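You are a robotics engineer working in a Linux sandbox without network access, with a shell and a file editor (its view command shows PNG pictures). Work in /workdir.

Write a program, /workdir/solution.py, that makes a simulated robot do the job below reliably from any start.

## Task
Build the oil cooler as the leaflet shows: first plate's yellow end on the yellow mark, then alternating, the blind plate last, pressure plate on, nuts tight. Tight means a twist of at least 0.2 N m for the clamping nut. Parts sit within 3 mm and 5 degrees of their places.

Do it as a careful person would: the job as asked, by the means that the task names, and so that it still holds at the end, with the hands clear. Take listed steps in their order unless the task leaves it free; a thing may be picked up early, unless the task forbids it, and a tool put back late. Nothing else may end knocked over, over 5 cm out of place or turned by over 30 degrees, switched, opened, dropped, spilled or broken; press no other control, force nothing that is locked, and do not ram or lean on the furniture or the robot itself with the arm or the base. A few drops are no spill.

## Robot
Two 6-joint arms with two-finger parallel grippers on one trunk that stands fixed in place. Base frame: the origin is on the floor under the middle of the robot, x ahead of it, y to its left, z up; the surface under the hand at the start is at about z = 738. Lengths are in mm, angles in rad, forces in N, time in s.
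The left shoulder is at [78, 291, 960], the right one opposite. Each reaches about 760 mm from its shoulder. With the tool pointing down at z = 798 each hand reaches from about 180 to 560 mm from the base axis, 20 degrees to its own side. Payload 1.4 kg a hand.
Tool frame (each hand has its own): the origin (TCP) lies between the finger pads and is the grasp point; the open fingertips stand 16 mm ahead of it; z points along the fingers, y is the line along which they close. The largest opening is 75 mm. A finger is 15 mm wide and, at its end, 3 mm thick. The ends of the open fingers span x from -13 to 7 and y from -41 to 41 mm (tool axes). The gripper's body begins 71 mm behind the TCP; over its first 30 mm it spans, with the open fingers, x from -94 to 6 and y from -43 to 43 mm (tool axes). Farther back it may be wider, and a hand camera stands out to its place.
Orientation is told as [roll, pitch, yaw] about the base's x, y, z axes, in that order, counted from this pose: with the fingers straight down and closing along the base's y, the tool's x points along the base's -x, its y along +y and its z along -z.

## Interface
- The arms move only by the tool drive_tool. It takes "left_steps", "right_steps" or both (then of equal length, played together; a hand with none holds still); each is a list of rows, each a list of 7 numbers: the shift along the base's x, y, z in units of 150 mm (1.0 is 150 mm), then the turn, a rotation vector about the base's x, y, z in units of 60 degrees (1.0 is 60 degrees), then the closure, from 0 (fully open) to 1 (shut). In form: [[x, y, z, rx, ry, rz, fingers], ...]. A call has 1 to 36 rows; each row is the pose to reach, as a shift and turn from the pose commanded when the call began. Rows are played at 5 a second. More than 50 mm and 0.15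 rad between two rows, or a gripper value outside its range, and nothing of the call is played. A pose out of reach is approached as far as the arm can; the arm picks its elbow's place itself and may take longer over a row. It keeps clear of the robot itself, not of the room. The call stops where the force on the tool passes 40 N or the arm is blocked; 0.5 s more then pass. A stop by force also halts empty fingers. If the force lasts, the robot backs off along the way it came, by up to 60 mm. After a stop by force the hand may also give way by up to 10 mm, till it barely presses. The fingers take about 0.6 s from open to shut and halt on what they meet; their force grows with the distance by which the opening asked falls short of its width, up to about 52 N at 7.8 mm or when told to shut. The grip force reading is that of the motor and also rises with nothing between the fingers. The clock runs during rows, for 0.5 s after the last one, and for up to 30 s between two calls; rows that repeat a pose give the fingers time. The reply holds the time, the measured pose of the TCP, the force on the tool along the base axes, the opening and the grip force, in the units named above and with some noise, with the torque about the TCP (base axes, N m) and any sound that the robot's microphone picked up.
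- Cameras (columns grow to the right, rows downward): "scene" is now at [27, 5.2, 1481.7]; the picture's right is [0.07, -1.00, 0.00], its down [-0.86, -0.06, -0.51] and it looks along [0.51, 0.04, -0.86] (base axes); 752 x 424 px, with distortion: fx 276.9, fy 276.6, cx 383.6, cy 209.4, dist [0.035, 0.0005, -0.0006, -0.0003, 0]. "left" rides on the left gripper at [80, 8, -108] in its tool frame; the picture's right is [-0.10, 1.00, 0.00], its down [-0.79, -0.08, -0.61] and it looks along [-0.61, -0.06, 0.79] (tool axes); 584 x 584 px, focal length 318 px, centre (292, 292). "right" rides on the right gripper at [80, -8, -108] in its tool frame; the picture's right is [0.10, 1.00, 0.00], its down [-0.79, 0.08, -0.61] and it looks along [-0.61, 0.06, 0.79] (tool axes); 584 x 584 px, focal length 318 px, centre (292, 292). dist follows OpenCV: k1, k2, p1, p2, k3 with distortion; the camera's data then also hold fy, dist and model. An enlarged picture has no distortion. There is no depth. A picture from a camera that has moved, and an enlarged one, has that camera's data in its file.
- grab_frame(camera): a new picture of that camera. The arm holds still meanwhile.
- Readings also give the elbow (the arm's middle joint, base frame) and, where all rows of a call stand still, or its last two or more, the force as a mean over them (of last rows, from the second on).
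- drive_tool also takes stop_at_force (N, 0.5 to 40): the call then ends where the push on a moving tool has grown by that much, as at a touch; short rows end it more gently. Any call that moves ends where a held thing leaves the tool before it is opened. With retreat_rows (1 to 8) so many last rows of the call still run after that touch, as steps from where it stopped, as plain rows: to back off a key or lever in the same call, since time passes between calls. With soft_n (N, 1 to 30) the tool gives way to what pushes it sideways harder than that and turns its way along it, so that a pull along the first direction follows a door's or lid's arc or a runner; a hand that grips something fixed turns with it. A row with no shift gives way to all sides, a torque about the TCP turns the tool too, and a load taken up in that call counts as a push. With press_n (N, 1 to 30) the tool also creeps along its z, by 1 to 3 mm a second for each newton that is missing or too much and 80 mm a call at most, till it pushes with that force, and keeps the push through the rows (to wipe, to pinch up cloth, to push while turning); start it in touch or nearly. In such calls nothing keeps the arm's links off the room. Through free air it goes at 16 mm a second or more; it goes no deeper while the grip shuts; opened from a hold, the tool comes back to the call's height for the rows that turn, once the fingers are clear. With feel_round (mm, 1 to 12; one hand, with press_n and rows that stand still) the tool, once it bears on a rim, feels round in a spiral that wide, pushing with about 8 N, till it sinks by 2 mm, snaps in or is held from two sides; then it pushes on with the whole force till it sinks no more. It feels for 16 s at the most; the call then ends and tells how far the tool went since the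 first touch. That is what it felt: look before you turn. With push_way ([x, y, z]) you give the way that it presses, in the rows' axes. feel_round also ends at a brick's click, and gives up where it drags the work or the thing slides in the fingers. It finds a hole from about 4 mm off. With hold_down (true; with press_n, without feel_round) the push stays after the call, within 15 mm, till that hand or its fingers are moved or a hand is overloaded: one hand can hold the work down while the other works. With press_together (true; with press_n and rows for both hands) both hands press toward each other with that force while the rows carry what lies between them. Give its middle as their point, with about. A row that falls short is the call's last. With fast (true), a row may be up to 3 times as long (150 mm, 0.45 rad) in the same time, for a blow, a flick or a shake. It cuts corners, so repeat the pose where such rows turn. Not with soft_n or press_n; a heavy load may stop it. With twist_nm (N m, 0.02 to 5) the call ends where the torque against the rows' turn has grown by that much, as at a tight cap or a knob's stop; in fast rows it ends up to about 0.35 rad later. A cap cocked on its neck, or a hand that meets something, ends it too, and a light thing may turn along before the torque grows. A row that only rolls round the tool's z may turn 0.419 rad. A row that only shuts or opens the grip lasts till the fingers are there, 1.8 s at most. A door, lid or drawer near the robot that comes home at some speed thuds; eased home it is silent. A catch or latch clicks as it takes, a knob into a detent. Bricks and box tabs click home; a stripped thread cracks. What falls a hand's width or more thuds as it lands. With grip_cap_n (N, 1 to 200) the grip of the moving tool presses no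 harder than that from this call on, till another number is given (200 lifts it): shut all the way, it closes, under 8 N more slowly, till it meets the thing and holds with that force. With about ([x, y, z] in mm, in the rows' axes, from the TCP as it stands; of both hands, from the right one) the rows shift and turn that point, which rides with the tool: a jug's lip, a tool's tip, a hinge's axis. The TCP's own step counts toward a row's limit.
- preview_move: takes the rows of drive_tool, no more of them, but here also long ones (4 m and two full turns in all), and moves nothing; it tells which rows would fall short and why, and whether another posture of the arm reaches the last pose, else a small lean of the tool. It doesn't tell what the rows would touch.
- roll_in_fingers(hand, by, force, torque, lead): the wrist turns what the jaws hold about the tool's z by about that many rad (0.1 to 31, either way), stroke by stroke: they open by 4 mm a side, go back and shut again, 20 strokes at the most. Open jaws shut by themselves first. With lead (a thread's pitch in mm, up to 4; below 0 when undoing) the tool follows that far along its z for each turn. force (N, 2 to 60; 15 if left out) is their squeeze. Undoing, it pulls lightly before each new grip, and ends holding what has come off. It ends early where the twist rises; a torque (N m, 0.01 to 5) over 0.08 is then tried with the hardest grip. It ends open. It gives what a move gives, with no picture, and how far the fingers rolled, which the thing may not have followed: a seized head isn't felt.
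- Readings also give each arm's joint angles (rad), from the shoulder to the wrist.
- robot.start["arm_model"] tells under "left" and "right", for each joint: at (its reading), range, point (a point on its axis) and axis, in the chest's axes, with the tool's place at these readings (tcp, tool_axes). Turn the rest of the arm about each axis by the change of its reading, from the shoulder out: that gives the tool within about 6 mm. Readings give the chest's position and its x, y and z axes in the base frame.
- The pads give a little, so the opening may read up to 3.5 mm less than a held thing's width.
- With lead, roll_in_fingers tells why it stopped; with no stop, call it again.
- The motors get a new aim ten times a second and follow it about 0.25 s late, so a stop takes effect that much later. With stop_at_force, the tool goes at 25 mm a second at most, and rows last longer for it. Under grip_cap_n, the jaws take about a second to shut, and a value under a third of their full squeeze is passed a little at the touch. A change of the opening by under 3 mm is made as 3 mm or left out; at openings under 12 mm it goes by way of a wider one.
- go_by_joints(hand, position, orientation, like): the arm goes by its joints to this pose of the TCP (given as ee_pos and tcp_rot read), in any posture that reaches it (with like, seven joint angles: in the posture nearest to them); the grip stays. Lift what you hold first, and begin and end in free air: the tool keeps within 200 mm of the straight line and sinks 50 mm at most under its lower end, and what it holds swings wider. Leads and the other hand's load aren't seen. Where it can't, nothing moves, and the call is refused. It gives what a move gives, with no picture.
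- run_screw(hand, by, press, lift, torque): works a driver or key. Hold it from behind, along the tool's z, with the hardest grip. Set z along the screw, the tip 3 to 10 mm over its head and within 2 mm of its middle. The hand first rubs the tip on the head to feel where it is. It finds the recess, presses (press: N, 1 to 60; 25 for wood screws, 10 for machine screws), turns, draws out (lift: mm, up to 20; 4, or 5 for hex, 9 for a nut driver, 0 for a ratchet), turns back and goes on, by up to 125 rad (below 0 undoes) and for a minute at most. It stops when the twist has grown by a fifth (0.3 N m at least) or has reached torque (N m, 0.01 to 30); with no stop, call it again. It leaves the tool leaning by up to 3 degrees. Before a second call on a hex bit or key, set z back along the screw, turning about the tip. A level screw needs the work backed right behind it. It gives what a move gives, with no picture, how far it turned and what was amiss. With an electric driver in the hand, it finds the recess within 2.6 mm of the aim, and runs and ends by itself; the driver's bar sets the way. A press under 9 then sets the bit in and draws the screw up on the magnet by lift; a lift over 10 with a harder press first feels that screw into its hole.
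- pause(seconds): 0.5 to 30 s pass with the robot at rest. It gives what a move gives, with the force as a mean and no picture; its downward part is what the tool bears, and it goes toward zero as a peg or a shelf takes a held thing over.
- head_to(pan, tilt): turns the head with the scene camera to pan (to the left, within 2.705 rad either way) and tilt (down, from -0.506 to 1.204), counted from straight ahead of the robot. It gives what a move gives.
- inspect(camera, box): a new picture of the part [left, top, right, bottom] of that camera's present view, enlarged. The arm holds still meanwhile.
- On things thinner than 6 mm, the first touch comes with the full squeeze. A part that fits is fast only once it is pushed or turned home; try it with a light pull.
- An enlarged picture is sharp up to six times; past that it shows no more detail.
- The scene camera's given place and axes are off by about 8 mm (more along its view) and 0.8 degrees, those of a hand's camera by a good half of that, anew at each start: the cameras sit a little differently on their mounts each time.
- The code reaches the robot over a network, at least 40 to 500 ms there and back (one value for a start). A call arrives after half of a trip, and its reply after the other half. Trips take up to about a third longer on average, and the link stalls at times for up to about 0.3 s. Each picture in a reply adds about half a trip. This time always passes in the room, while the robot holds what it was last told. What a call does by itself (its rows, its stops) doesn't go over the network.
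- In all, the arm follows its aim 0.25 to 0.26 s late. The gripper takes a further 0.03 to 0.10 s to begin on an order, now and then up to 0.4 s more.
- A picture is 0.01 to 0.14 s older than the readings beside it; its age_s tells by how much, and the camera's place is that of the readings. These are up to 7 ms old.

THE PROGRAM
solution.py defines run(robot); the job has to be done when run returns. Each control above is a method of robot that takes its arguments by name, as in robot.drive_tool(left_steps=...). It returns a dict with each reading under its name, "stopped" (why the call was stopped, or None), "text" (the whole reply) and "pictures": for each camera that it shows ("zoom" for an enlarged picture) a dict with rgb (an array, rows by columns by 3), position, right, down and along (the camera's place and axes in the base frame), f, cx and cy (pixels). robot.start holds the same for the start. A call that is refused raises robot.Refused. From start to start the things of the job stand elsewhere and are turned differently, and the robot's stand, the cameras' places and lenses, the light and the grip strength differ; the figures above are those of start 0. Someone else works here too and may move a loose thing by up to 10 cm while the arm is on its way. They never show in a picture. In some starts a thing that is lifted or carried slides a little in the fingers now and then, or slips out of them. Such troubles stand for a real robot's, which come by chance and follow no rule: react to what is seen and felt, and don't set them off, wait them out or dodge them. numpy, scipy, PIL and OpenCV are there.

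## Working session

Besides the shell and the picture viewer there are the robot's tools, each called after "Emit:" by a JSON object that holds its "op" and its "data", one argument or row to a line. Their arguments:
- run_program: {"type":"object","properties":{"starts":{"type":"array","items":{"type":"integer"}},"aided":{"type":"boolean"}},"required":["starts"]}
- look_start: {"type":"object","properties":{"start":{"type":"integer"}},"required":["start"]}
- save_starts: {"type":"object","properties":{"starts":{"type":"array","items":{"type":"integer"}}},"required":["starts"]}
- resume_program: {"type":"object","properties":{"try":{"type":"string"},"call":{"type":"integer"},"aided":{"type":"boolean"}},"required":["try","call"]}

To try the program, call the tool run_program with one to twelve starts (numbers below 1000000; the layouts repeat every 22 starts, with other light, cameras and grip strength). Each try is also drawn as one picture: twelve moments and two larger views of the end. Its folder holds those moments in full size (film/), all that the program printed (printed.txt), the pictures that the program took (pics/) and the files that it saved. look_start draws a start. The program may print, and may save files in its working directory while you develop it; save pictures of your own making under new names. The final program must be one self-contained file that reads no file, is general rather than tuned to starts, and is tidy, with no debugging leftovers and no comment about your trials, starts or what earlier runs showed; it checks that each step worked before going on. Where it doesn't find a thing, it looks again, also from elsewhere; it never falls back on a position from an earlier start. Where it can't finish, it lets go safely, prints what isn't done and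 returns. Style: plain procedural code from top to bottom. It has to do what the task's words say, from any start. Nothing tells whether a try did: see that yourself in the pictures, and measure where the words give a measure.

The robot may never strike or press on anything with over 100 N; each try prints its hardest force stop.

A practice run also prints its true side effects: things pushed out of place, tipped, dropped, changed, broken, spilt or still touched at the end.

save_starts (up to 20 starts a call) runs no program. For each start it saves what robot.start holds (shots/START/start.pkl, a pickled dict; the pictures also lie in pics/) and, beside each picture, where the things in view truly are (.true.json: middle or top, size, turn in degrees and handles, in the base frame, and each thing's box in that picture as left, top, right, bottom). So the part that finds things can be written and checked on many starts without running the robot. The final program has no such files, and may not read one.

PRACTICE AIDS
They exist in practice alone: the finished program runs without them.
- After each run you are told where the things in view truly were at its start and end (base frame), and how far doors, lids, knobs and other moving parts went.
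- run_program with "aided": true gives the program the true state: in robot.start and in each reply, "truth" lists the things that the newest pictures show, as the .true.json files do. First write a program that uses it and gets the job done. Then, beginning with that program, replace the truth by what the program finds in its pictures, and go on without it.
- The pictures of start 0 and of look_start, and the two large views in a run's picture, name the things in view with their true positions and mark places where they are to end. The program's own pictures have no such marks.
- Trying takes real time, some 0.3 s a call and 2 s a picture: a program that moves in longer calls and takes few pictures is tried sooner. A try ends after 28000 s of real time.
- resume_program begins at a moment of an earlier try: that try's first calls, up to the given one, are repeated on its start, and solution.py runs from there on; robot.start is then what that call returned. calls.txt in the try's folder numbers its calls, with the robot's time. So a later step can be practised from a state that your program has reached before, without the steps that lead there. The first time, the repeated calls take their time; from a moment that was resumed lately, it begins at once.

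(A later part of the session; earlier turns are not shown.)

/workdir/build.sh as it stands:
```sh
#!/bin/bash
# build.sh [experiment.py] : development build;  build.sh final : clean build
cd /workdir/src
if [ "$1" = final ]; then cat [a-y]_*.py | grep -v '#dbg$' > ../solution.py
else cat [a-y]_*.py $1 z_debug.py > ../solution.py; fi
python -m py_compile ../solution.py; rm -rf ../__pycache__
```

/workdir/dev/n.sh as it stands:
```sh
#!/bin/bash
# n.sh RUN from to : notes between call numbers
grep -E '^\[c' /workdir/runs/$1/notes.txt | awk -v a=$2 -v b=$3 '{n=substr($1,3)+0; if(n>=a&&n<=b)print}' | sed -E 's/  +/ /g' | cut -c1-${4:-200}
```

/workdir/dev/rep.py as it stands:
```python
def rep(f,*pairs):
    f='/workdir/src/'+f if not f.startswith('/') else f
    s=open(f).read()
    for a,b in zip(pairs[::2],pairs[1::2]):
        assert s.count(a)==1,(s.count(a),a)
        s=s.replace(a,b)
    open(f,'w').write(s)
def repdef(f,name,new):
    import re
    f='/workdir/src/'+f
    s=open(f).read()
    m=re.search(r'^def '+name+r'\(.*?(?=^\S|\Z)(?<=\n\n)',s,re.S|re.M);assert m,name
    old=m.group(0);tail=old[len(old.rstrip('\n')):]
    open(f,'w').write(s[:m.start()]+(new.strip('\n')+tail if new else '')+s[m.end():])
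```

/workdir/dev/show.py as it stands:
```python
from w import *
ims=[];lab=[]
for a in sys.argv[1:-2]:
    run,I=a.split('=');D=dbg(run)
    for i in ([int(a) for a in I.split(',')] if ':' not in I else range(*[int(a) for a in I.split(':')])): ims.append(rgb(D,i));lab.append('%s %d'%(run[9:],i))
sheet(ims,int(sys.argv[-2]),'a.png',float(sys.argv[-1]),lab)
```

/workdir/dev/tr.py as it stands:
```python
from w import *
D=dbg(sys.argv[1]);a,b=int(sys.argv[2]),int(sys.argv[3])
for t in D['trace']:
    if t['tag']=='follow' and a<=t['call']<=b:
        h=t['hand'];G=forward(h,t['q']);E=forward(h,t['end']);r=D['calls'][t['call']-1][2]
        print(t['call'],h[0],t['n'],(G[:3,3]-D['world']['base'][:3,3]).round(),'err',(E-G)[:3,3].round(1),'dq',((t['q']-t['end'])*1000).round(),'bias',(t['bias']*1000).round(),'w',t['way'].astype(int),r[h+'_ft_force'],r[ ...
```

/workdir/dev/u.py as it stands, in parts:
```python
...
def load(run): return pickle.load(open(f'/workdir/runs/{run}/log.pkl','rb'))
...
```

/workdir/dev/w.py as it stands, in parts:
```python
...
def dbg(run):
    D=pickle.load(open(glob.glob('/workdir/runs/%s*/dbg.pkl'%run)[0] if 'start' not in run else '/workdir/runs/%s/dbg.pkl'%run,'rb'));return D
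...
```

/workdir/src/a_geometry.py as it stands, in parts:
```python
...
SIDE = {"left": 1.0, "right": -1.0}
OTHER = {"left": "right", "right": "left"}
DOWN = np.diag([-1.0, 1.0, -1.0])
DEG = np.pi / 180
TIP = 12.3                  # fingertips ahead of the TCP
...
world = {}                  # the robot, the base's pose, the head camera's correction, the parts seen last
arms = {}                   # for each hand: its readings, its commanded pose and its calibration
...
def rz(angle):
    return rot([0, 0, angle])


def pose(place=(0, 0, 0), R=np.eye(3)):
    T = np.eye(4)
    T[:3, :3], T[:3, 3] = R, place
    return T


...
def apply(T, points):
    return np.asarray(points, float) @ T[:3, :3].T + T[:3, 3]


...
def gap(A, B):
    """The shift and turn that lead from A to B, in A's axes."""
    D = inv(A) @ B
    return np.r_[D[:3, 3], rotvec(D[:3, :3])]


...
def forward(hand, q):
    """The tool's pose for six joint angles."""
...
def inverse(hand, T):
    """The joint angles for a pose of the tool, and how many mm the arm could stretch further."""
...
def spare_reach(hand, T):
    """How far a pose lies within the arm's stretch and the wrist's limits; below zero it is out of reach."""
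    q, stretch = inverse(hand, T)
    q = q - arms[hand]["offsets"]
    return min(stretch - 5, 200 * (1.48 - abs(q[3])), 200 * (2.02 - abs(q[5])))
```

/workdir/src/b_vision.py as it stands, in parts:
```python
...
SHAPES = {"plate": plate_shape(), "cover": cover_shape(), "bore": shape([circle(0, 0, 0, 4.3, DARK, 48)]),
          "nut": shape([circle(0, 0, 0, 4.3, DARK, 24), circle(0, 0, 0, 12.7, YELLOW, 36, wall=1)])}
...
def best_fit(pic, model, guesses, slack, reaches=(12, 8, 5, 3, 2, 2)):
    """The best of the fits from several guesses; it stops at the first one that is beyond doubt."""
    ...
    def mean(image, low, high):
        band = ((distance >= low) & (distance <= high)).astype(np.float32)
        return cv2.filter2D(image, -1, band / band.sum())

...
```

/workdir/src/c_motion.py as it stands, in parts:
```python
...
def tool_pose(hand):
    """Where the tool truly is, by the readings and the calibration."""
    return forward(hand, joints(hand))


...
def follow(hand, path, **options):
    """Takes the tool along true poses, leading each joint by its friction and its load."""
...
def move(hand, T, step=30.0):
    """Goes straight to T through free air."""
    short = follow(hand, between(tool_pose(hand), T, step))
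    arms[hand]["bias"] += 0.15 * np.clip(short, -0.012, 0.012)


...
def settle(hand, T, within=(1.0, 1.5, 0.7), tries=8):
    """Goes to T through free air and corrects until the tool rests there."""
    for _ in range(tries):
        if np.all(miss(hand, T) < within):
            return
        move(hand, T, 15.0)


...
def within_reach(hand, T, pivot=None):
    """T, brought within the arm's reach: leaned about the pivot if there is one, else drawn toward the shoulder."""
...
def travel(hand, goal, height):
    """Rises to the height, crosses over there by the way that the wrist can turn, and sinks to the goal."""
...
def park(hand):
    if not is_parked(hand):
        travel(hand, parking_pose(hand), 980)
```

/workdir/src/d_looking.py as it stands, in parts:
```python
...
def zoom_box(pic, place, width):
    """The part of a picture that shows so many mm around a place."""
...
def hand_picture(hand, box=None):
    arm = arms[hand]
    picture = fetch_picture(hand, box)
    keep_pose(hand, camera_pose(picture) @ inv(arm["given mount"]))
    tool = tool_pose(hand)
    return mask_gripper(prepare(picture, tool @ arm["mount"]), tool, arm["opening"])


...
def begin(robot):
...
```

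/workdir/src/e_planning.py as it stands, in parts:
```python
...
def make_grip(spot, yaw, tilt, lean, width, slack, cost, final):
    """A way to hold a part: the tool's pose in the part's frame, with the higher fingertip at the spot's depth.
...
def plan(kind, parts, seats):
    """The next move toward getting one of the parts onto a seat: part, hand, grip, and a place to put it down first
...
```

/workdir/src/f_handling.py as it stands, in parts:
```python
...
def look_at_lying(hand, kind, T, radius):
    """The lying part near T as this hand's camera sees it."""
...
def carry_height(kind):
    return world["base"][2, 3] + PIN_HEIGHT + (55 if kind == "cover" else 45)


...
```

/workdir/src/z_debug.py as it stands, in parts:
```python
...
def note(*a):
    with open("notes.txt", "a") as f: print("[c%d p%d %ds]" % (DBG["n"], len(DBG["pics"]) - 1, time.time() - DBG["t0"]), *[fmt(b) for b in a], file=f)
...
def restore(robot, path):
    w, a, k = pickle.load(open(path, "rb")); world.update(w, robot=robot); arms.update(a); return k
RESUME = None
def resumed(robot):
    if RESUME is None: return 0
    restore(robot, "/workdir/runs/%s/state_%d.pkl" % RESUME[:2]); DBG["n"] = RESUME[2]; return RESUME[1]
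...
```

View /workdir/dev/a.png

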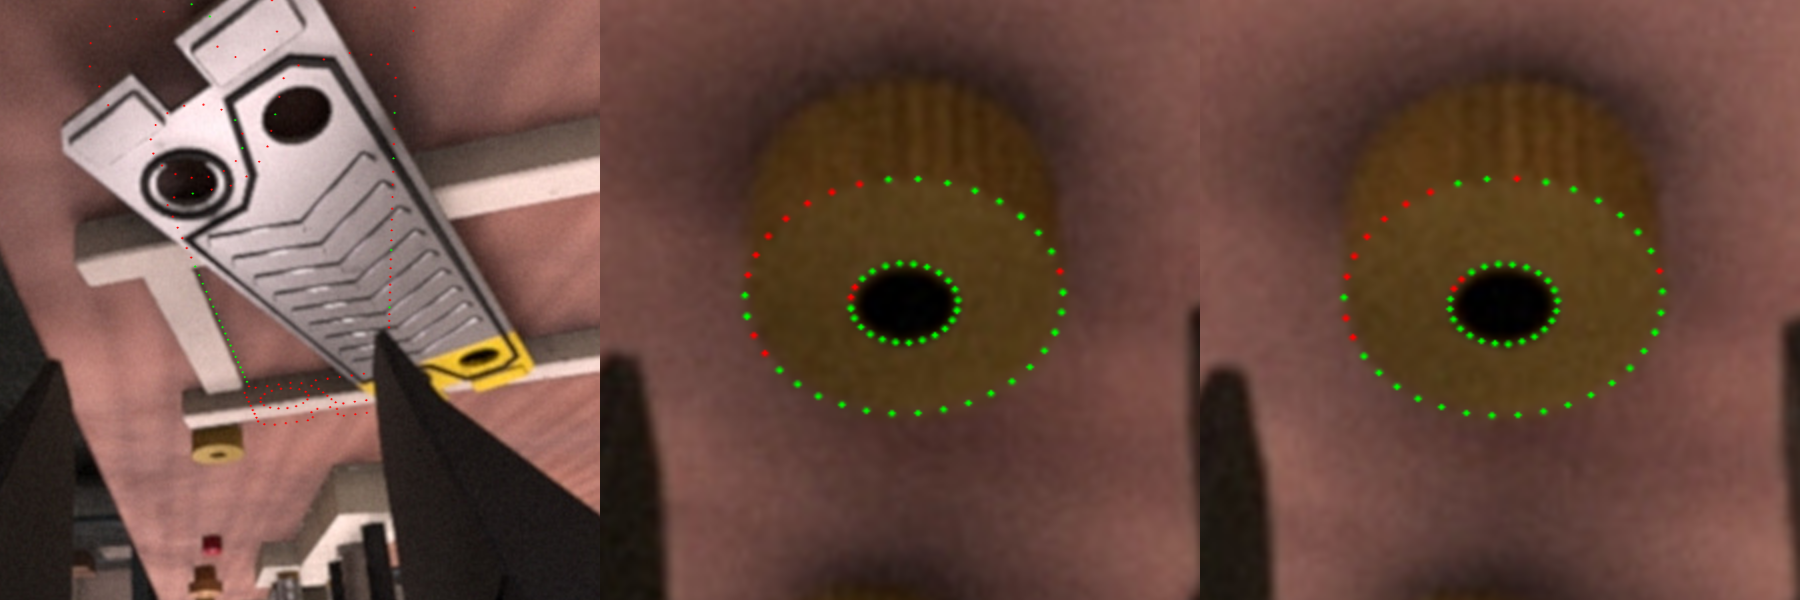

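View /workdir/dev/b.png

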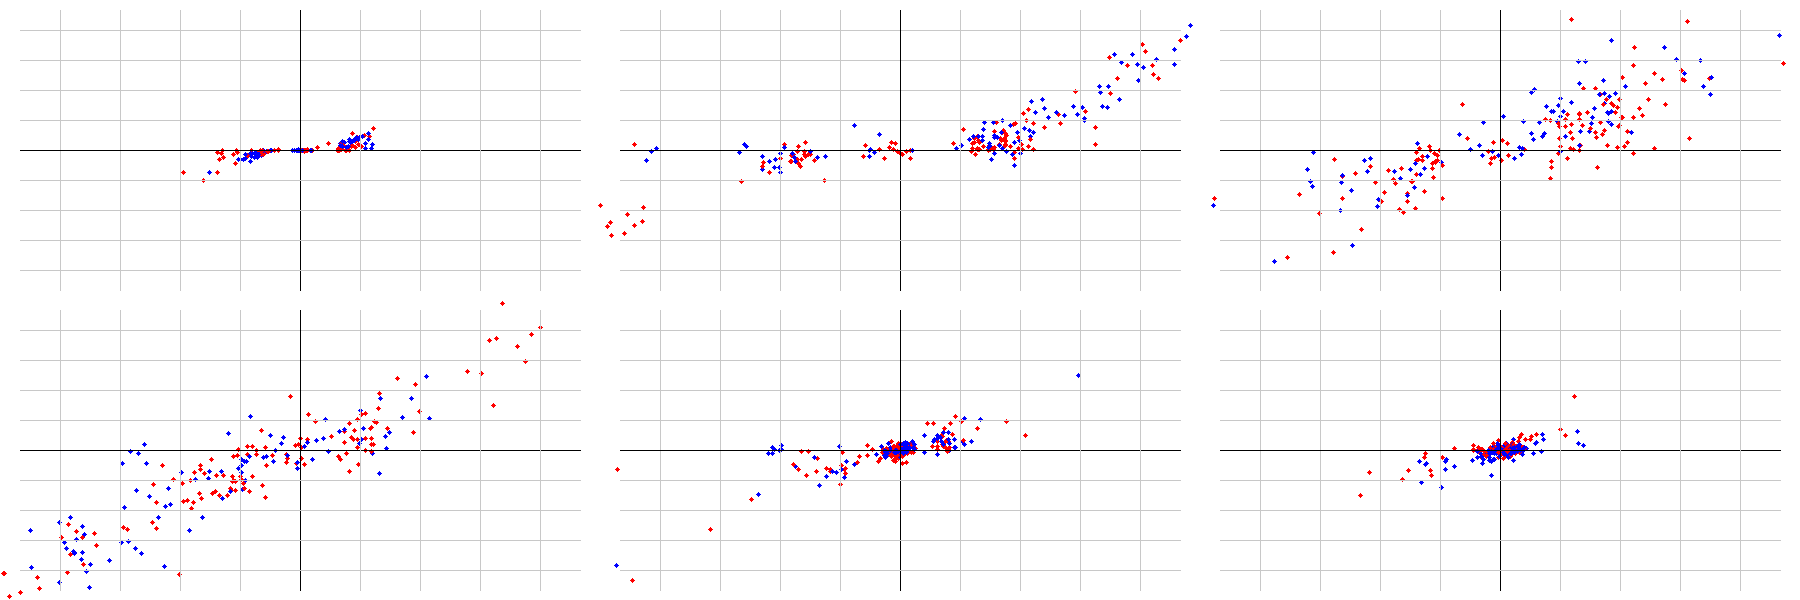

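```bash
cd /workdir/dev && cat > t24.py <<'E'
from w import *
for run in ('021_start1','021_start2'):
  D=dbg(run);arms.update(D['arms'])
  for h in SIDE:
    A=[];B=[];P=[];C=[]
    for i,(n,k,r) in enumerate(D['calls']):
        if h+'_joint angles' not in r: continue
        q=np.array(r[h+'_joint angles'])[[0,1,3,4,5,6]]
        T=pose(r[h+'_ee_pos'],Rotation.from_euler('xyz',r[h+'_tcp_rot']).as_matrix()@DOWN)
        if h+'_steps' in k: A.append(inverse(h,T)[0]-q);C.append(gap(T,forward(h,q)))
        elif P and P[0]==i-1: B.append(np.r_[(q-P[1])*1000,gap(P[2],T)*[1,1,1,1000,1000,1000]])
        P=[i,q,T]
    print(run,h,'ik-q mean',np.mean(A,0)*1000,'sd',np.std(A,0)*1000)
    print('  fk gap',np.mean(C,0)*[1,1,1,1000,1000,1000],np.std(C,0)*[1,1,1,1000,1000,1000])
    print('  still diffs sd/1.41',np.std(B,0)/1.41)
print(D['calls'][30][2].keys(),D['calls'][31][2].keys())
E
python t24.py
```

```text
021_start1 left ik-q mean [-0.02  0.14 -0.28 -0.07 -0.06  0.05] sd [0.69 1.38 2.67 1.92 0.9  0.96]
  fk gap [-0.    0.02  0.01  0.02  0.08  0.06] [0.33 0.29 0.3  1.06 0.93 1.04]
  still diffs sd/1.41 [0.   0.   0.14 0.   0.   0.   0.03 0.03 0.01 0.   0.2  0.  ]
021_start1 right ik-q mean [ 0.03  0.21 -0.24  0.11  0.13 -0.03] sd [0.64 1.28 2.46 1.89 0.86 0.95]
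  fk gap [-0.04 -0.02 -0.03  0.02 -0.02  0.04] [0.34 0.29 0.29 1.08 0.87 1.01]
  still diffs sd/1.41 [0.32 0.06 0.21 0.12 0.   0.24 0.05 0.03 0.03 0.17 0.12 0.3 ]
021_start2 left ik-q mean [-0.01  0.21 -0.31  0.1  -0.07 -0.09] sd [0.71 1.16 1.93 1.53 0.83 0.98]
  fk gap [-0.02  0.03 -0.02 -0.13 -0.08 -0.04] [0.34 0.3  0.3  1.04 0.92 1.08]
  still diffs sd/1.41 [0.59 0.   0.   0.31 0.   0.   0.04 0.04 0.02 0.01 0.22 0.22]
021_start2 right ik-q mean [ 0.2   0.52 -0.93  0.48  0.14  0.32] sd [0.76 1.31 2.1  1.6  0.82 0.9 ]
  fk gap [-0.01  0.   -0.01 -0.16 -0.11 -0.14] [0.32 0.29 0.29 1.13 0.9  1.09]
  still diffs sd/1.41 [0.16 0.   0.22 0.11 0.16 0.22 0.03 0.01 0.01 0.   0.19 0.06]
dict_keys(['stopped', 'text', 'time_s', 'left_ee_pos', 'left_tcp_rot', 'left_ft_force', 'left_torque', 'left_gripper_width', 'left_grasp_force', 'left_joint angles', 'left_elbow', 'right_ee_pos', 'right_tcp_rot', 'right_ft_force', 'right_torque', 'right_gripper_width', 'right_grasp_force', 'right_joint angles', 'right_elbow', "right joints allow a turn about the tool's z of", 'chest position', 'chest axes', 'head pan, tilt', 'truth']) dict_keys(['stopped', 'text', 'taken', 'truth'])
```

```bash
cd /workdir/dev && cat > e10.py <<'E'
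def peek(hand, kind, T, grip, tag):
    pic = hand_picture(hand)
    F, q = best_fit(pic, SHAPES[kind], [T], (5, 5, 5, 0.1, 0.1, 0.1), (8, 5, 3, 2, 2))
    note(tag, "plate", gap(T, F) * [1, 1, 1, 57, 57, 57], q, "tool", gap(T @ grip["hold"], tool_pose(hand)) * [1, 1, 1, 57, 57, 57], "rel", gap(F @ grip["hold"], tool_pose(hand))[:3], arms[hand]["opening"])
    hand_picture(hand, zoom_box(pic, apply(tool_pose(hand), [0, 0, TIP]), 70))
def run(robot):
    begin(robot); restore(robot, "/workdir/runs/021_start1/state_7.pkl")
    kind = "plate"; seats = [pose([0, 0, 26], rz(6 * np.pi))]
    part, hand, grip, rest = plan(kind, [p for p in world["parts"][kind] if not p["blind"]], seats)
    arm, T = arms[hand], part["pose"]
    park(OTHER[hand])
    arm["closure"] = 1 - grip["opening"] / 75
    def above(height): return T @ pose(height * grip["up"]) @ grip["hold"]
    travel(hand, within_reach(hand, above(45), T[:3, 3]), carry_height(kind))
    T = look_at_lying(hand, kind, T, 25)
    settle(hand, above(22), (2, 3, 1))
    T = look_at_lying(hand, kind, T, 8)
    settle(hand, above(11), (1.2, 2.5, 0.7))
    peek(hand, kind, T, grip, "h11")
    for h in (7, 3, 0):
        follow(hand, [above(h)]); peek(hand, kind, T, grip, "h%d" % h)
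    move(hand, above(16)); peek(hand, kind, T, grip, "up")
E
cd .. && ./build.sh ../dev/e10.py; head -3 runs/021_start1/calls.txt | cut -c1-150; sed -n 176,178p runs/021_start1/calls.txt | cut -c1-100
```

```text
1 1.8 s drive_tool
2 3.6 s drive_tool
3 4.8 s head_to
176 255.7 s grab_frame
177 259.6 s drive_tool
178 259.8 s grab_frame
```

Emit:
{"op": "resume_program", "data": {
  "try": "021_start1",
  "call": 176,
  "aided": true
}}

```text
start 1: the program ran to its end; ended at 256 s after 0 calls; force stops 0; side effects: none; picture: runs/022_start1/film.png
truly, at the start (base frame, mm): channel plate middle [407.0, 267.0, 760.0], turned -94.0 degrees; channel plate middle [495.0, 260.0, 760.0], turned -94.0 degrees; channel plate middle [583.0, 253.0, 760.0], turned -94.0 degrees; channel plate middle [670.0, 246.0, 760.0], turned -94.0 degrees; channel plate middle [364.0, -228.0, 760.0], turned -91.0 degrees; channel plate middle [452.0, -231.0, 760.0], turned -91.0 degrees; channel plate middle [540.0, -233.0, 760.0], turned -91.0 degrees; channel plate middle [628.0, -235.0, 760.0], turned -91.0 degrees; blind plate middle [652.0, -27.0, 760.0], turned -94.0 degrees; pressure plate middle [403.0, 3.0, 761.0], turned -86.0 degrees; clamping nut middle [428.0, 442.0, 752.0], turned 93.0 degrees; clamping nut middle [612.0, 384.0, 752.0], turned -79.0 degrees; clamping nut middle [425.0, -384.0, 752.0], turned -110.0 degrees; clamping nut middle [527.0, -369.0, 752.0], turned -82.0 degrees; distance tube middle [459.0, -458.0, 826.0], turned -92.0 degrees; drive shaft middle [457.0, -516.0, 831.0], turned -92.0 degrees
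truly, at the end (base frame, mm): channel plate middle [534.0, 19.0, 802.0], turned 88.0 degrees; channel plate middle [535.0, 19.0, 798.0], turned -92.0 degrees; channel plate middle [535.0, 19.0, 814.0], turned -92.0 degrees; channel plate middle [670.0, 246.0, 760.0], turned -94.0 degrees; channel plate middle [536.0, 17.0, 818.0], turned 88.0 degrees; channel plate middle [534.0, 18.0, 810.0], turned 88.0 degrees; channel plate middle [534.0, 17.0, 806.0], turned -92.0 degrees; channel plate middle [628.0, -235.0, 760.0], turned -91.0 degrees; blind plate middle [652.0, -27.0, 760.0], turned -94.0 degrees; pressure plate middle [403.0, 3.0, 761.0], turned -86.0 degrees; clamping nut middle [428.0, 442.0, 752.0], turned 93.0 degrees; clamping nut middle [612.0, 384.0, 752.0], turned -79.0 degrees; plate rest middle [652.0, -27.0, 751.0], turned -94.0 degrees; plate rest middle [496.0, -232.0, 751.0], turned -91.0 degrees; cooler leaflet middle [824.0, 16.0, 877.0], turned -94.0 degrees; plate rest middle [539.0, 256.0, 751.0], turned -94.0 degrees
Traceback (most recent call last):
  File "solution.py", line 1335, in run
    try: _run(Spy(robot))
         ~~~~^^^^^^^^^^^^
  File "solution.py", line 1279, in run
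    begin(robot); restore(robot, "/workdir/runs/021_start1/state_7.pkl")
    ~~~~~^^^^^^^
  File "solution.py", line 740, in begin
    arm["aim"], arm["view"] = arm["read"], robot.start["pictures"][hand]
                                           ~~~~~~~~~~~~~~~~~~~~~~~^^^^^^
KeyError: 'left'
```

```bash
cd /workdir && sed -i 's/    begin(robot); restore/    restore/' dev/e10.py && python - <<'E'
import sys;sys.path.insert(0,'dev')
from rep import *
rep('z_debug.py','def resumed(robot):','_begin = begin\ndef begin(robot):\n    if RESUME is None: _begin(robot)\ndef resumed(robot):')
E
./build.sh ../dev/e10.py
```

```text
(no output)
```

Emit:
{"op": "resume_program", "data": {
  "try": "021_start1",
  "call": 176,
  "aided": true
}}

```text
start 1: the program ran to its end; ended at 267 s after 19 calls; force stops 0; side effects: none; picture: runs/023_start1/film.png
truly, at the start (base frame, mm): channel plate middle [407.0, 267.0, 760.0], turned -94.0 degrees; channel plate middle [495.0, 260.0, 760.0], turned -94.0 degrees; channel plate middle [583.0, 253.0, 760.0], turned -94.0 degrees; channel plate middle [670.0, 246.0, 760.0], turned -94.0 degrees; channel plate middle [364.0, -228.0, 760.0], turned -91.0 degrees; channel plate middle [452.0, -231.0, 760.0], turned -91.0 degrees; channel plate middle [540.0, -233.0, 760.0], turned -91.0 degrees; channel plate middle [628.0, -235.0, 760.0], turned -91.0 degrees; blind plate middle [652.0, -27.0, 760.0], turned -94.0 degrees; pressure plate middle [403.0, 3.0, 761.0], turned -86.0 degrees; clamping nut middle [428.0, 442.0, 752.0], turned 93.0 degrees; clamping nut middle [612.0, 384.0, 752.0], turned -79.0 degrees; clamping nut middle [425.0, -384.0, 752.0], turned -110.0 degrees; clamping nut middle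 [527.0, -369.0, 752.0], turned -82.0 degrees; distance tube middle [459.0, -458.0, 826.0], turned -92.0 degrees; drive shaft middle [457.0, -516.0, 831.0], turned -92.0 degrees
truly, at the end (base frame, mm): channel plate middle [534.0, 19.0, 802.0], turned 88.0 degrees; channel plate middle [535.0, 19.0, 798.0], turned -92.0 degrees; channel plate middle [535.0, 19.0, 814.0], turned -92.0 degrees; channel plate middle [670.0, 246.0, 760.0], turned -94.0 degrees; channel plate middle [536.0, 17.0, 818.0], turned 88.0 degrees; channel plate middle [534.0, 18.0, 810.0], turned 88.0 degrees; channel plate middle [534.0, 17.0, 806.0], turned -92.0 degrees; channel plate middle [627.0, -235.0, 760.0], turned -90.0 degrees; blind plate middle [652.0, -27.0, 760.0], turned -94.0 degrees; pressure plate middle [403.0, 3.0, 761.0], turned -86.0 degrees; clamping nut middle [428.0, 442.0, 752.0], turned 93.0 degrees; clamping nut middle [612.0, 384.0, 752.0], turned -79.0 degrees; clamping nut middle [425.0, -384.0, 752.0], turned -110.0 degrees; clamping nut middle [527.0, -369.0, 752.0], turned -82.0 degrees; plate rest middle [496.0, -232.0, 751.0], turned -91.0 degrees; shaft holder middle [457.0, -516.0, 772.0], turned -92.0 degrees
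```

```bash
cd /workdir/dev && ./n.sh 023_start1 0 100 250; python tr.py 023_start1 0 100 | cut -c1-150; python show.py 023_start1=3,5,7,9,11,8 3 0.8
```

```text
[c2 p0 2s] lying plate (([-1.55 1.9 -3.67 -0.02 0.22 -0.07], 0.98))
[c4 p1 3s] lying plate (([ 1.96 -0.02 0.15 -0.03 0.08 0.06], 0.99))
[c6 p2 4s] h11 plate [-0.5 -0.29 0.18 0.67 0.38 -0.11] 0.86 tool [ -1.1 0.1 -11.18 0.1 0. -0.08] rel [ -1.27 0.56 -10.17] 30.90
[c9 p4 5s] h7 plate [-0.23 -0.11 3.32 1.33 -2.49 0.02] 0.89 tool [-0.61 -0.42 -7.77 0.06 0.01 -0.07] rel [-1.4 -0.04 -7.92] 30.90
[c12 p6 6s] h3 plate [-0.54 2.13 3.44 1.29 -2.3 2.69] 0.83 tool [-0.23 -2.2 -5.65 0.36 0.02 -0.14] rel [-2. 0.17 -5.54] 30.90
[c15 p8 7s] h0 plate [ 1.02 1.91 -2.1 -1.42 -1.43 2.71] 0.79 tool [ 0.64 -1.82 -1.03 0.53 0.05 -0.18] rel [-0.32 -0.38 -6.08] 30.90
[c18 p10 9s] up plate [-0.38 1.03 4.54 1.16 -2.2 1.89] 0.92 tool [ -1.34 3.15 -12.06 -0.77 0.02 0.04] rel [ -2.86 5.65 -10.62] 30.90
[c19 p11 9s] END 266.70
1 r 13 [  65. -343.   14.] err [ 0.1 -1.4  2.1] dq [ 2.  1.  6. -8. -1.  4.] bias [ 0. -4. -1.  1.  0.  0.] w [ 0  1  1 -1  1 -1] [0.3, 0.7, 1.7] [-0.
3 r 2 [  67. -345.  -12.] err [-0.3  1.2  0.7] dq [-2.  3. -3. -0.  1.  0.] bias [ 0. -4. -0.  0. -0.  1.] w [ 1  1  1 -1  0  0] [-5.5, -0.1, 0.6] [0.
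5 r 1 [  69. -343.  -23.] err [-0.1 -0.4  0.5] dq [ 2.  3. -4.  2.  5.  3.] bias [ 0. -3. -1.  0. -0.  1.] w [ 1  1 -1 -1  0  0] [-4.0, 0.3, 0.7] [-0.
8 r 1 [  69. -343.  -27.] err [ 0.3 -0.1  0.9] dq [ 2.  1.  2. -2.  5.  3.] bias [ 0. -3. -1.  0. -0.  1.] w [ 1  1 -1 -1  0  0] [-3.6, -0.2, 1.0] [-0
11 r 1 [  70. -343.  -31.] err [2.2 0.  3.5] dq [ 1.  0. 13. -8.  5.  3.] bias [ 0. -3. -1.  0. -0.  1.] w [ 1  1 -1 -1  0  0] [1.2, 0.6, 0.0] [-0.02,
14 r 1 [  70. -343.  -34.] err [ 1.8 -0.1  1.4] dq [ 1.  4. -3.  8.  4.  4.] bias [ 0. -3. -1.  0. -0.  1.] w [ 1  1  1 -1  0  0] [-2.7, 0.6, 1.2] [0.
17 r 1 [  68. -343.  -18.] err [-2.4 -0.3 -4.1] dq [ 1. -9.  3. -7.  3.  3.] bias [ 0. -3. -1.  0. -0.  1.] w [ 1 -1  0  1  0  0] [0.9, 0.4, -1.4] [0.
```

View /workdir/dev/a.png

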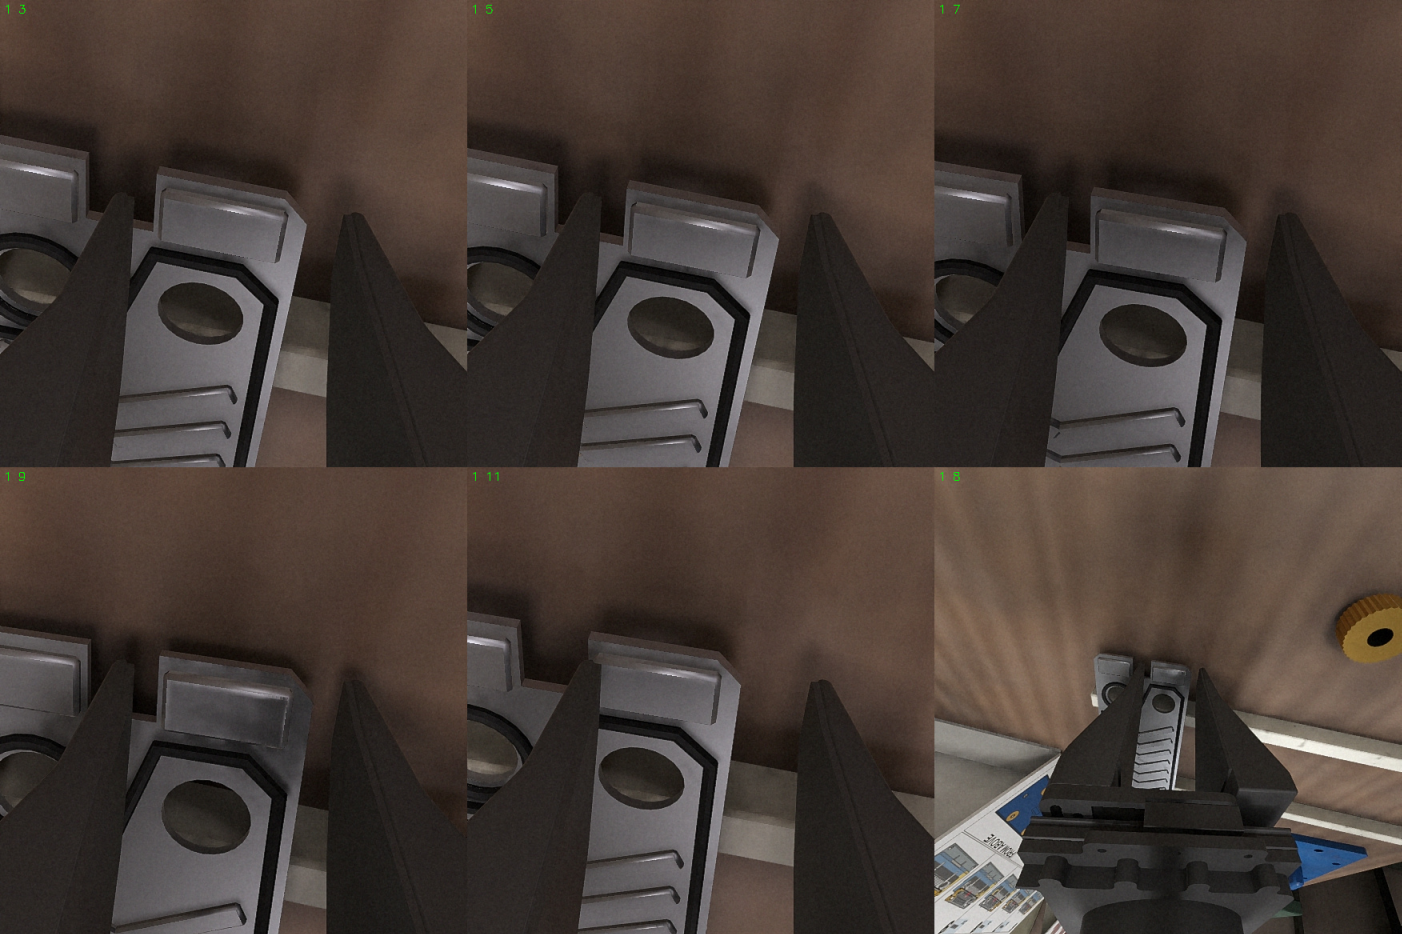

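```bash
cd /workdir/dev && ./n.sh 021_start2 248 262 230; python - <<'E'
from w import *
D=dbg('021_start2')
for i in range(262,273):
    n,k,r=D['calls'][i-1]
    print(i,n,r.get('right_ee_pos'),r.get('right_gripper_width'),[(t['centre'],t['yaw'],t['tilt']) for t in r.get('truth',[]) if 'plate' in t['name'] and norm(np.array(t['centre'][:2])-[393,-153])<60])
print(r['truth'][0])
D=dbg('020_start2')
for i,(n,k,r) in enumerate(D['calls']):
    if r.get('stopped'):
        h='left' if 'left_steps' in k else 'right'
        prev=[c[2] for c in D['calls'][:i] if h+'_ee_pos' in c[2]][-2:]
        print(i+1,r['stopped'],[(p['time_s'],p[h+'_ee_pos']) for p in prev],r['time_s'],r[h+'_ee_pos'],len(k[h+'_steps']))
E
grep -h PLAN ../runs/02[01]_*/notes.txt | sed -E 's/  +/ /g' | grep -E '(left|right) \[ ?-?[89][0-9]\.' | cut -c1-200
```

```text
[c248 p80 363s] base [-0.36 0.61 -0.05 0.34 0.07 -0.3 ] 0.80
[c248 p80 363s] SEATED? [ 0.48 0.27 -0.4 0.04 0.3 -0.24] 0.78 (((532.00, 106.00, 822.00), -85.00, 0))
[c248 p80 363s] CHECKPOINT 8
[c248 p80 363s] PLAN plate [ 0. 0. 30.] [ 651.95 -100.73 766.21 0.02 -0.05 101.6 ] right [-88.85 19.5 1.99 158.7 9.33 -3.62] [ 393.38 -153.17 766.88 -0.05 -0.01 -78.48]
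[c251 p81 368s] lying plate (([-0.38 0.69 -3.31 0.26 0.22 -0.02], 0.95))
[c253 p82 370s] lying plate (([ 0.72 -0.58 0.57 0.19 0.21 -0.05], 0.94))
[c259 p82 373s] down [2.24 2.86 0.47] 15.65
[c260 p82 375s] shut 21.80 22.03
[c262 p83 378s] held plate [ 0.58 -1.17 0.91 0.19 -0.04 0.24] 0.94 21.80
262 grab_frame None None []
263 drive_tool [396.1, -64.6, 798.7] 21.8 [([394.0, -157.0, 790.0], 100.0, 1)]
264 grab_frame None None [([394.0, -156.0, 790.0], 100.0, 1)]
265 drive_tool [394.0, -63.2, 784.6] 3.1 [([423.0, -143.0, 826.0], 115.0, 70)]
266 drive_tool [395.6, -66.5, 781.5] 3.1 [([424.0, -145.0, 824.0], 116.0, 70)]
267 drive_tool [396.0, -66.4, 780.5] 3.1 [([423.0, -145.0, 824.0], 115.0, 69)]
268 drive_tool [396.8, -65.9, 769.9] 30.0 [([444.0, -158.0, 760.0], 132.0, 0)]
269 drive_tool [396.7, -65.3, 808.1] 30.0 [([443.0, -158.0, 760.0], 133.0, 0)]
270 drive_tool [187.2, -530.8, 1000.9] 30.0 [([443.0, -158.0, 760.0], 133.0, 0)]
271 drive_tool [187.2, -530.8, 1000.9] 30.0 [([443.0, -158.0, 760.0], 133.0, 0)]
272 grab_frame None None [([443.0, -158.0, 760.0], 133.0, 0)]
{'name': 'channel plate', 'centre': [533.0, 106.0, 806.0], 'size': [190.0, 58.0, 4.0], 'yaw': -85.0, 'tilt': 0, 'foot_top_z': [804.0, 808.0]}
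191 stopped in row 5 (left hand): the held thing left the tool; the commanded pose is now the measured one [(312.8, [390.7, -154.9, 775.0]), (314.2, [391.1, -156.2, 795.8])] 317.2 [392.6, -157.3, 915.6] 15
209 stopped in row 1 (left hand): the held thing left the tool; the commanded pose is now the measured one [(345.6, [389.1, -158.0, 776.3]), (346.9, [389.5, -157.5, 796.1])] 348.3 [391.9, -160.4, 803.7] 9
[c179 p61 224s] PLAN plate [ 0. 0. 26.] [ 627.51 -236.66 764.74 -0.03 -0.05 88.69] right [ -91.15 18.74 5.74 -170.86 9.88 -178.42] [ 539.56 -234.47 764.92 -0.04 -0.07 88.68]
[c195 p66 245s] PLAN plate [ 0. 0. 26.] [669.77 243.97 764.1 -0.06 0.05 85.55] left [ 88.85 19.5 1.99 -158.7 9.33 -176.38] [494.34 257.53 764.43 -0.05 0.05 85.54]
[c176 p61 235s] PLAN plate [ 0. 0. 26.] [ 627.76 -236.38 764.52 -0.02 -0.06 88.74] right [ -91.15 18.74 5.74 -170.86 9.88 -178.42] [ 539.82 -234.25 764.72 -0.02 -0.07 88.74]
[c197 p66 257s] PLAN plate [ 0. 0. 26.] [ 623.05 -239.82 764.37 0.03 -0.03 106.12] right [ 89. 18.75 5.76 171. 0. -0. ] [ 539.82 -234.25 764.72 -0.02 -0.07 88.74]
[c237 p71 294s] PLAN plate [ 0. 0. 26.] [ 619.98 -239.8 764.6 0.05 -0.04 100.42] right [ 89. 18.75 5.76 171. 0. -0. ] [ 539.82 -234.25 764.72 -0.02 -0.07 88.74]
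[c274 p76 328s] PLAN plate [ 0. 0. 26.] [ 615.3 -238.67 764.53 0.01 -0.03 93.11] right [ -91.15 18.74 5.74 -170.86 9.88 -178.42] [ 539.82 -234.25 764.72 -0.02 -0.07 88.74]
[c331 p92 400s] PLAN plate [ 0. 0. 30.] [669.85 244.31 763.65 -0.09 0.05 85.59] left [ 88.85 19.5 1.99 -158.7 9.33 -176.38] [494.3 257.67 764.05 -0.06 0.05 85.57]
[c384 p103 462s] PLAN plate [ 0. 0. 34.] [651.95 -28.92 763.66 -0.09 0.02 86.43] right [ -95.28 19.03 2.81 -162.81 28.88 -171.5 ] [ 539.82 -234.25 764.72 -0.02 -0.07 88.74]
[c210 p69 311s] PLAN plate [ 0. 0. 26.] [628.81 340. 765.27 -0.05 0.08 92.8 ] left [ 88.85 19.08 4.84 -167.82 9.78 -177.9 ] [541.19 335.87 765.05 -0.08 0.05 92.79]
[c248 p80 363s] PLAN plate [ 0. 0. 30.] [ 651.95 -100.73 766.21 0.02 -0.05 101.6 ] right [-88.85 19.5 1.99 158.7 9.33 -3.62] [ 393.38 -153.17 766.88 -0.05 -0.01 -78.48]
[c306 p95 450s] PLAN plate [ 0. 0. 34.] [642.64 126.9 764.84 -0.05 -0.04 101.61] left [ 93.12 17.78 7.12 -176.95 -9.99 179.47] [541.19 335.87 765.05 -0.08 0.05 92.79]
```

```bash
cd /workdir/dev && cat t21.py; ls ../shots | tr '\n' ' '; ls -d ../runs/008* | tr '\n' ' '; ./n.sh 021_start1 331 400 130 | grep -E 'held|down|shut' | head -16; ./n.sh 021_start2 210 230 130 | grep -E 'held|down|shut'; ./n.sh 021_start2 306 325 130 | grep -E 'held|down|shut'
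```

```text
from w import *
Ws=pickle.load(open('t9.pkl','rb'))
for h in SIDE: arms[h]=dict(offsets=np.zeros(6))
for s in Ws:
    L=load('008_start%d'%s);tr=L[0]['truth'];B=levelled(Ws[s]);table=[t for t in tr if t['name']=='blind plate'][0]['centre'][2]-16;B[2,3]=table+52
    P=lambda t,z:pose([*t['centre'][:2],table+z],rz(t['yaw']*DEG+np.pi))
    world.update(base=B,table=table,top=None,clutter=(np.zeros(2),np.zeros((3,3),np.float32)),parts=dict(plate=[dict(pose=P(t,16),blind='blind' in t['name']) for t in tr if t['name'] in('blind plate','channel plate')],cover=[dict(pose=P(t,8),blind=False) for t in tr if 'pressure' in t['name']],nut=[dict(pose=P(t,16),blind=False) for t in tr if 'nut' in t['name']]))
    plates, covers = [[part["pose"] for part in world["parts"][kind]] for kind in ("plate", "cover")]
    world["rests"] = {"plate": plates, "cover": covers, "nut": [T @ pose([x, 0, 8]) for T in covers for x in (-60, 0, 60)]}
    steps=[('plate',k==8,[pose([0,0,4*k+2],rz(k*np.pi))]) for k in range(9)]+[('cover',False,[pose([0,0,44],rz(a)) for a in (0,np.pi)])]+[('nut',False,[pose([*u,60],rz(a*DEG)) for a in range(0,360,15)]) for u in STUDS]
    out=[];t0=time.time()
    for kind,blind,seats in steps:
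        for i in range(3):
            try: part,hand,grip,rest=plan(kind,[p for p in world['parts'][kind] if p['blind']==blind],seats)
            except Trouble as e: out.append('FAIL');break
            if rest is not None: out.append('%s>(%d)'%(hand[0],spare_reach(hand,part['pose']@grip['hold'])));part['pose']=rest;continue
            c,seat,roll=seating(hand,kind,grip['hold'],seats)
            out.append('%s t%d l%d r%d s%.0f|'%(hand[0].upper(),round(np.arcsin(-grip['hold'][2,0])/DEG),round(np.arccos(grip['up'][2])/DEG),round(roll/DEG),c-.6*abs(roll/DEG)))
            world['parts'][kind]=[p for p in world['parts'][kind] if p is not part]
            if kind!='nut':world['top']=kind,seat
            break
    print(s,B[:2,3].round(),' '.join(out).replace(' l0','').replace(' r0',''),[len(widest_sweep(u)[1]) for u in STUDS],round(time.time()-t0))
0 1 10 11 12 13 14 15 16 17 18 19 2 3 4 5 6 7 8 9 ../runs/008_start0 ../runs/008_start1 ../runs/008_start11 ../runs/008_start13 ../runs/008_start14 ../runs/008_start15 ../runs/008_start16 ../runs/008_start19 ../runs/008_start2 ../runs/008_start4 ../runs/008_start5 ../runs/008_start7 [c340 p94 409s] down [2.56 3.01 0.24] 18.03
[c347 p94 412s] down [1.79 2.71 0.34] 18.03
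[c348 p94 414s] shut 21.80 22.03
[c350 p95 416s] held plate [ 0.13 -0.56 -0.31 -0.18 -0.15 -0.23] 0.91 21.70
[c352 p96 421s] held plate [-0.13 -0.05 -0.2 0.33 -0.18 0.09] 0.92 21.70
[c362 p98 430s] down [0.54 0.2 0.3 ] 66.37
[c363 p98 432s] shut 57.00 58.00
[c365 p99 434s] held plate [ 0.02 -0.74 0.44 0.12 -0.16 0.03] 0.84 57.00
[c367 p100 443s] held plate [ 0.38 0.1 -0.28 -0.1 -0.22 -0.05] 0.77 57.10
[c369 p101 447s] held plate [-0.54 -0.01 0.27 0.04 0.18 0.07] 0.76 57.10
[c379 p102 457s] held plate [-1.09 -0.05 0.18 0.31 -0.02 0.01] 0.80 57.10
[c394 p105 472s] down [2.52 3.68 0.29] 23.04
[c218 p71 319s] down [0.78 1.5 0.02] 13.89
[c219 p71 321s] shut 22.30 23.08
[c221 p72 323s] held plate [-0.65 -1.29 0.76 -0.76 -0.01 0.07] 0.93 22.30
[c223 p73 327s] held plate [-0.04 0.03 -0.06 0.11 -0.09 0.02] 0.91 22.30
[c312 p97 457s] down [0.93 0.36 0.17] 9.79
[c313 p97 458s] shut 22.30 23.57
[c315 p98 461s] held plate [-0. 0.09 -0.45 -0.03 -0.06 0.79] 0.94 22.30
[c317 p99 467s] held plate [-0.01 0.13 -0.14 -0.46 0.05 -0.12] 0.94 22.30
```

```bash
cd /workdir/dev && cat > t25.py <<'E'
from w import *
import json
for h in SIDE: arms[h]=dict(offsets=np.zeros(6))
def ear(x,y,front,tilt,lean):
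    yaw=(180 if x>0 else 0) if front else (0 if x>0 else 180)
    u=91.8+(max(0,-tilt)*0.1) if front else 98+tilt*.15
    return make_grip((x*u,y,-5),yaw,tilt,lean,23.6,7,0,False)
G={f:[(abs(l),t,ear(x,y,f,t,l)) for x in (1,-1) for y in (17.2,-17.2) for t in range(-40,21,10) for l in range(-30,31,2)] for f in (1,0)}
M=[(abs(l),t,make_grip((x,0,-5),yaw,t,l,58,12,0,False)) for x in (0,) for yaw in (0,180) for t in range(-40,21,10) for l in range(-8,9,2)]
M2=[(abs(l),t,make_grip((x,0,-5),yaw,t,l,58,12,0,False)) for x in (80,-80,30,-30) for yaw in (0,180) for t in range(-40,21,10) for l in range(-8,9,2)]
for s in range(20):
    J=json.load(open(glob.glob('/workdir/shots/%d/**/*scene*.true.json'%s,recursive=True)[0]));J=J if isinstance(J,list) else J['things']
    out=[]
    for t in J:
        if t['name'] in('blind plate','channel plate'):
            T=pose([*t['centre'][:2],t['centre'][2]+4],rz(t['yaw']*DEG+np.pi))
            def best(GG): return min([(l,abs(t+10),t) for l,t,g in GG for h in SIDE if spare_reach(h,T@g['hold'])>5],default=(99,0,0))[::2]
            m=best(M)
            if m[0]>4: out.append('%s(%d,%d) mid%d off%d F%s B%s'%(t['name'][0],*t['centre'][:2],m[0],best(M2)[0],best(G[1]),best(G[0])))
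    print(s,' | '.join(out).replace(', ',','))
E
python t25.py
```

```text
0 c(633,328) mid99 off99 F(8,-10) B(8,-10) | c(607,-172) mid8 off6 F(4,-10) B(4,-10) | b(615,84) mid8 off6 F(2,-40) B(2,20)
1 c(670,246) mid99 off99 F(18,-10) B(18,-10) | c(628,-235) mid99 off99 F(6,-10) B(6,-10) | b(652,-27) mid99 off99 F(8,-40) B(10,20)
2 c(638,332) mid99 off99 F(10,-10) B(10,-20) | c(653,-109) mid99 off99 F(14,-40) B(18,-10) | b(647,119) mid99 off6 F(2,-40) B(2,20)
3 c(617,-114) mid99 off99 F(8,-10) B(8,-10)
4 c(642,262) mid99 off99 F(10,0) B(10,-20) | c(634,-224) mid99 off99 F(8,-10) B(8,-10) | b(625,6) mid99 off8 F(2,-40) B(4,20)
5 c(639,261) mid99 off99 F(10,-10) B(10,-10) | c(656,-212) mid99 off99 F(16,-10) B(14,-20) | b(657,43) mid99 off99 F(16,-30) B(16,10)
6 c(620,309) mid99 off8 F(6,-10) B(4,-30) | c(649,-166) mid99 off99 F(14,0) B(14,-20) | b(647,70) mid99 off99 F(10,-40) B(16,0)
7 c(634,268) mid99 off99 F(8,-10) B(8,-10) | c(683,-226) mid99 off99 F(20,0) B(20,-20) | b(658,39) mid99 off99 F(12,-40) B(12,20)
8 c(603,310) mid6 off4 F(0,20) B(0,-30) | c(628,-160) mid99 off99 F(10,-10) B(10,-10) | b(628,98) mid99 off99 F(8,-30) B(10,-10)
9 c(629,326) mid99 off99 F(6,0) B(6,-20) | c(657,-188) mid99 off99 F(14,-10) B(14,-10) | b(644,70) mid8 off0 F(0,-30) B(0,20)
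10 c(626,375) mid99 off99 F(8,0) B(8,-20) | c(642,-111) mid99 off99 F(14,-10) B(14,-10) | b(642,105) mid99 off99 F(12,-20) B(12,0)
11 c(631,212) mid99 off99 F(8,-10) B(8,-10) | c(613,-236) mid8 off8 F(4,0) B(4,-20) | b(626,-9) mid99 off8 F(2,-40) B(4,20)
12 c(615,312) mid8 off8 F(4,-10) B(4,-20) | c(653,-193) mid99 off99 F(10,-20) B(10,0) | b(644,65) mid99 off8 F(2,-40) B(4,20)
13 c(628,300) mid99 off99 F(6,0) B(6,-20) | c(601,-161) mid8 off8 F(4,-10) B(4,-10) | b(637,84) mid99 off99 F(6,-30) B(6,20)
14 c(626,310) mid99 off99 F(6,-10) B(6,-10) | c(615,-170) mid6 off6 F(4,-10) B(4,-10) | b(627,99) mid8 off4 F(0,-40) B(2,10)
15 c(617,283) mid8 off8 F(4,0) B(4,-20) | b(614,73) mid6 off0 F(0,-30) B(0,10)
16 c(609,74) mid8 off6 F(0,-40) B(2,10) | b(610,-136) mid6 off6 F(2,-20) B(2,0)
17 c(598,414) mid6 off6 F(2,-10) B(2,-10) | c(613,-92) mid99 off99 F(6,-20) B(6,0) | b(619,157) mid99 off99 F(8,-10) B(8,-10)
18 c(662,335) mid99 off99 F(16,-10) B(14,-30) | c(633,-166) mid6 off6 F(0,-40) B(2,10) | b(657,114) mid99 off99 F(16,-40) B(18,-10)
19 c(671,346) mid99 off99 F(12,-20) B(14,-10) | b(646,139) mid99 off99 F(14,-10) B(14,-10)
```

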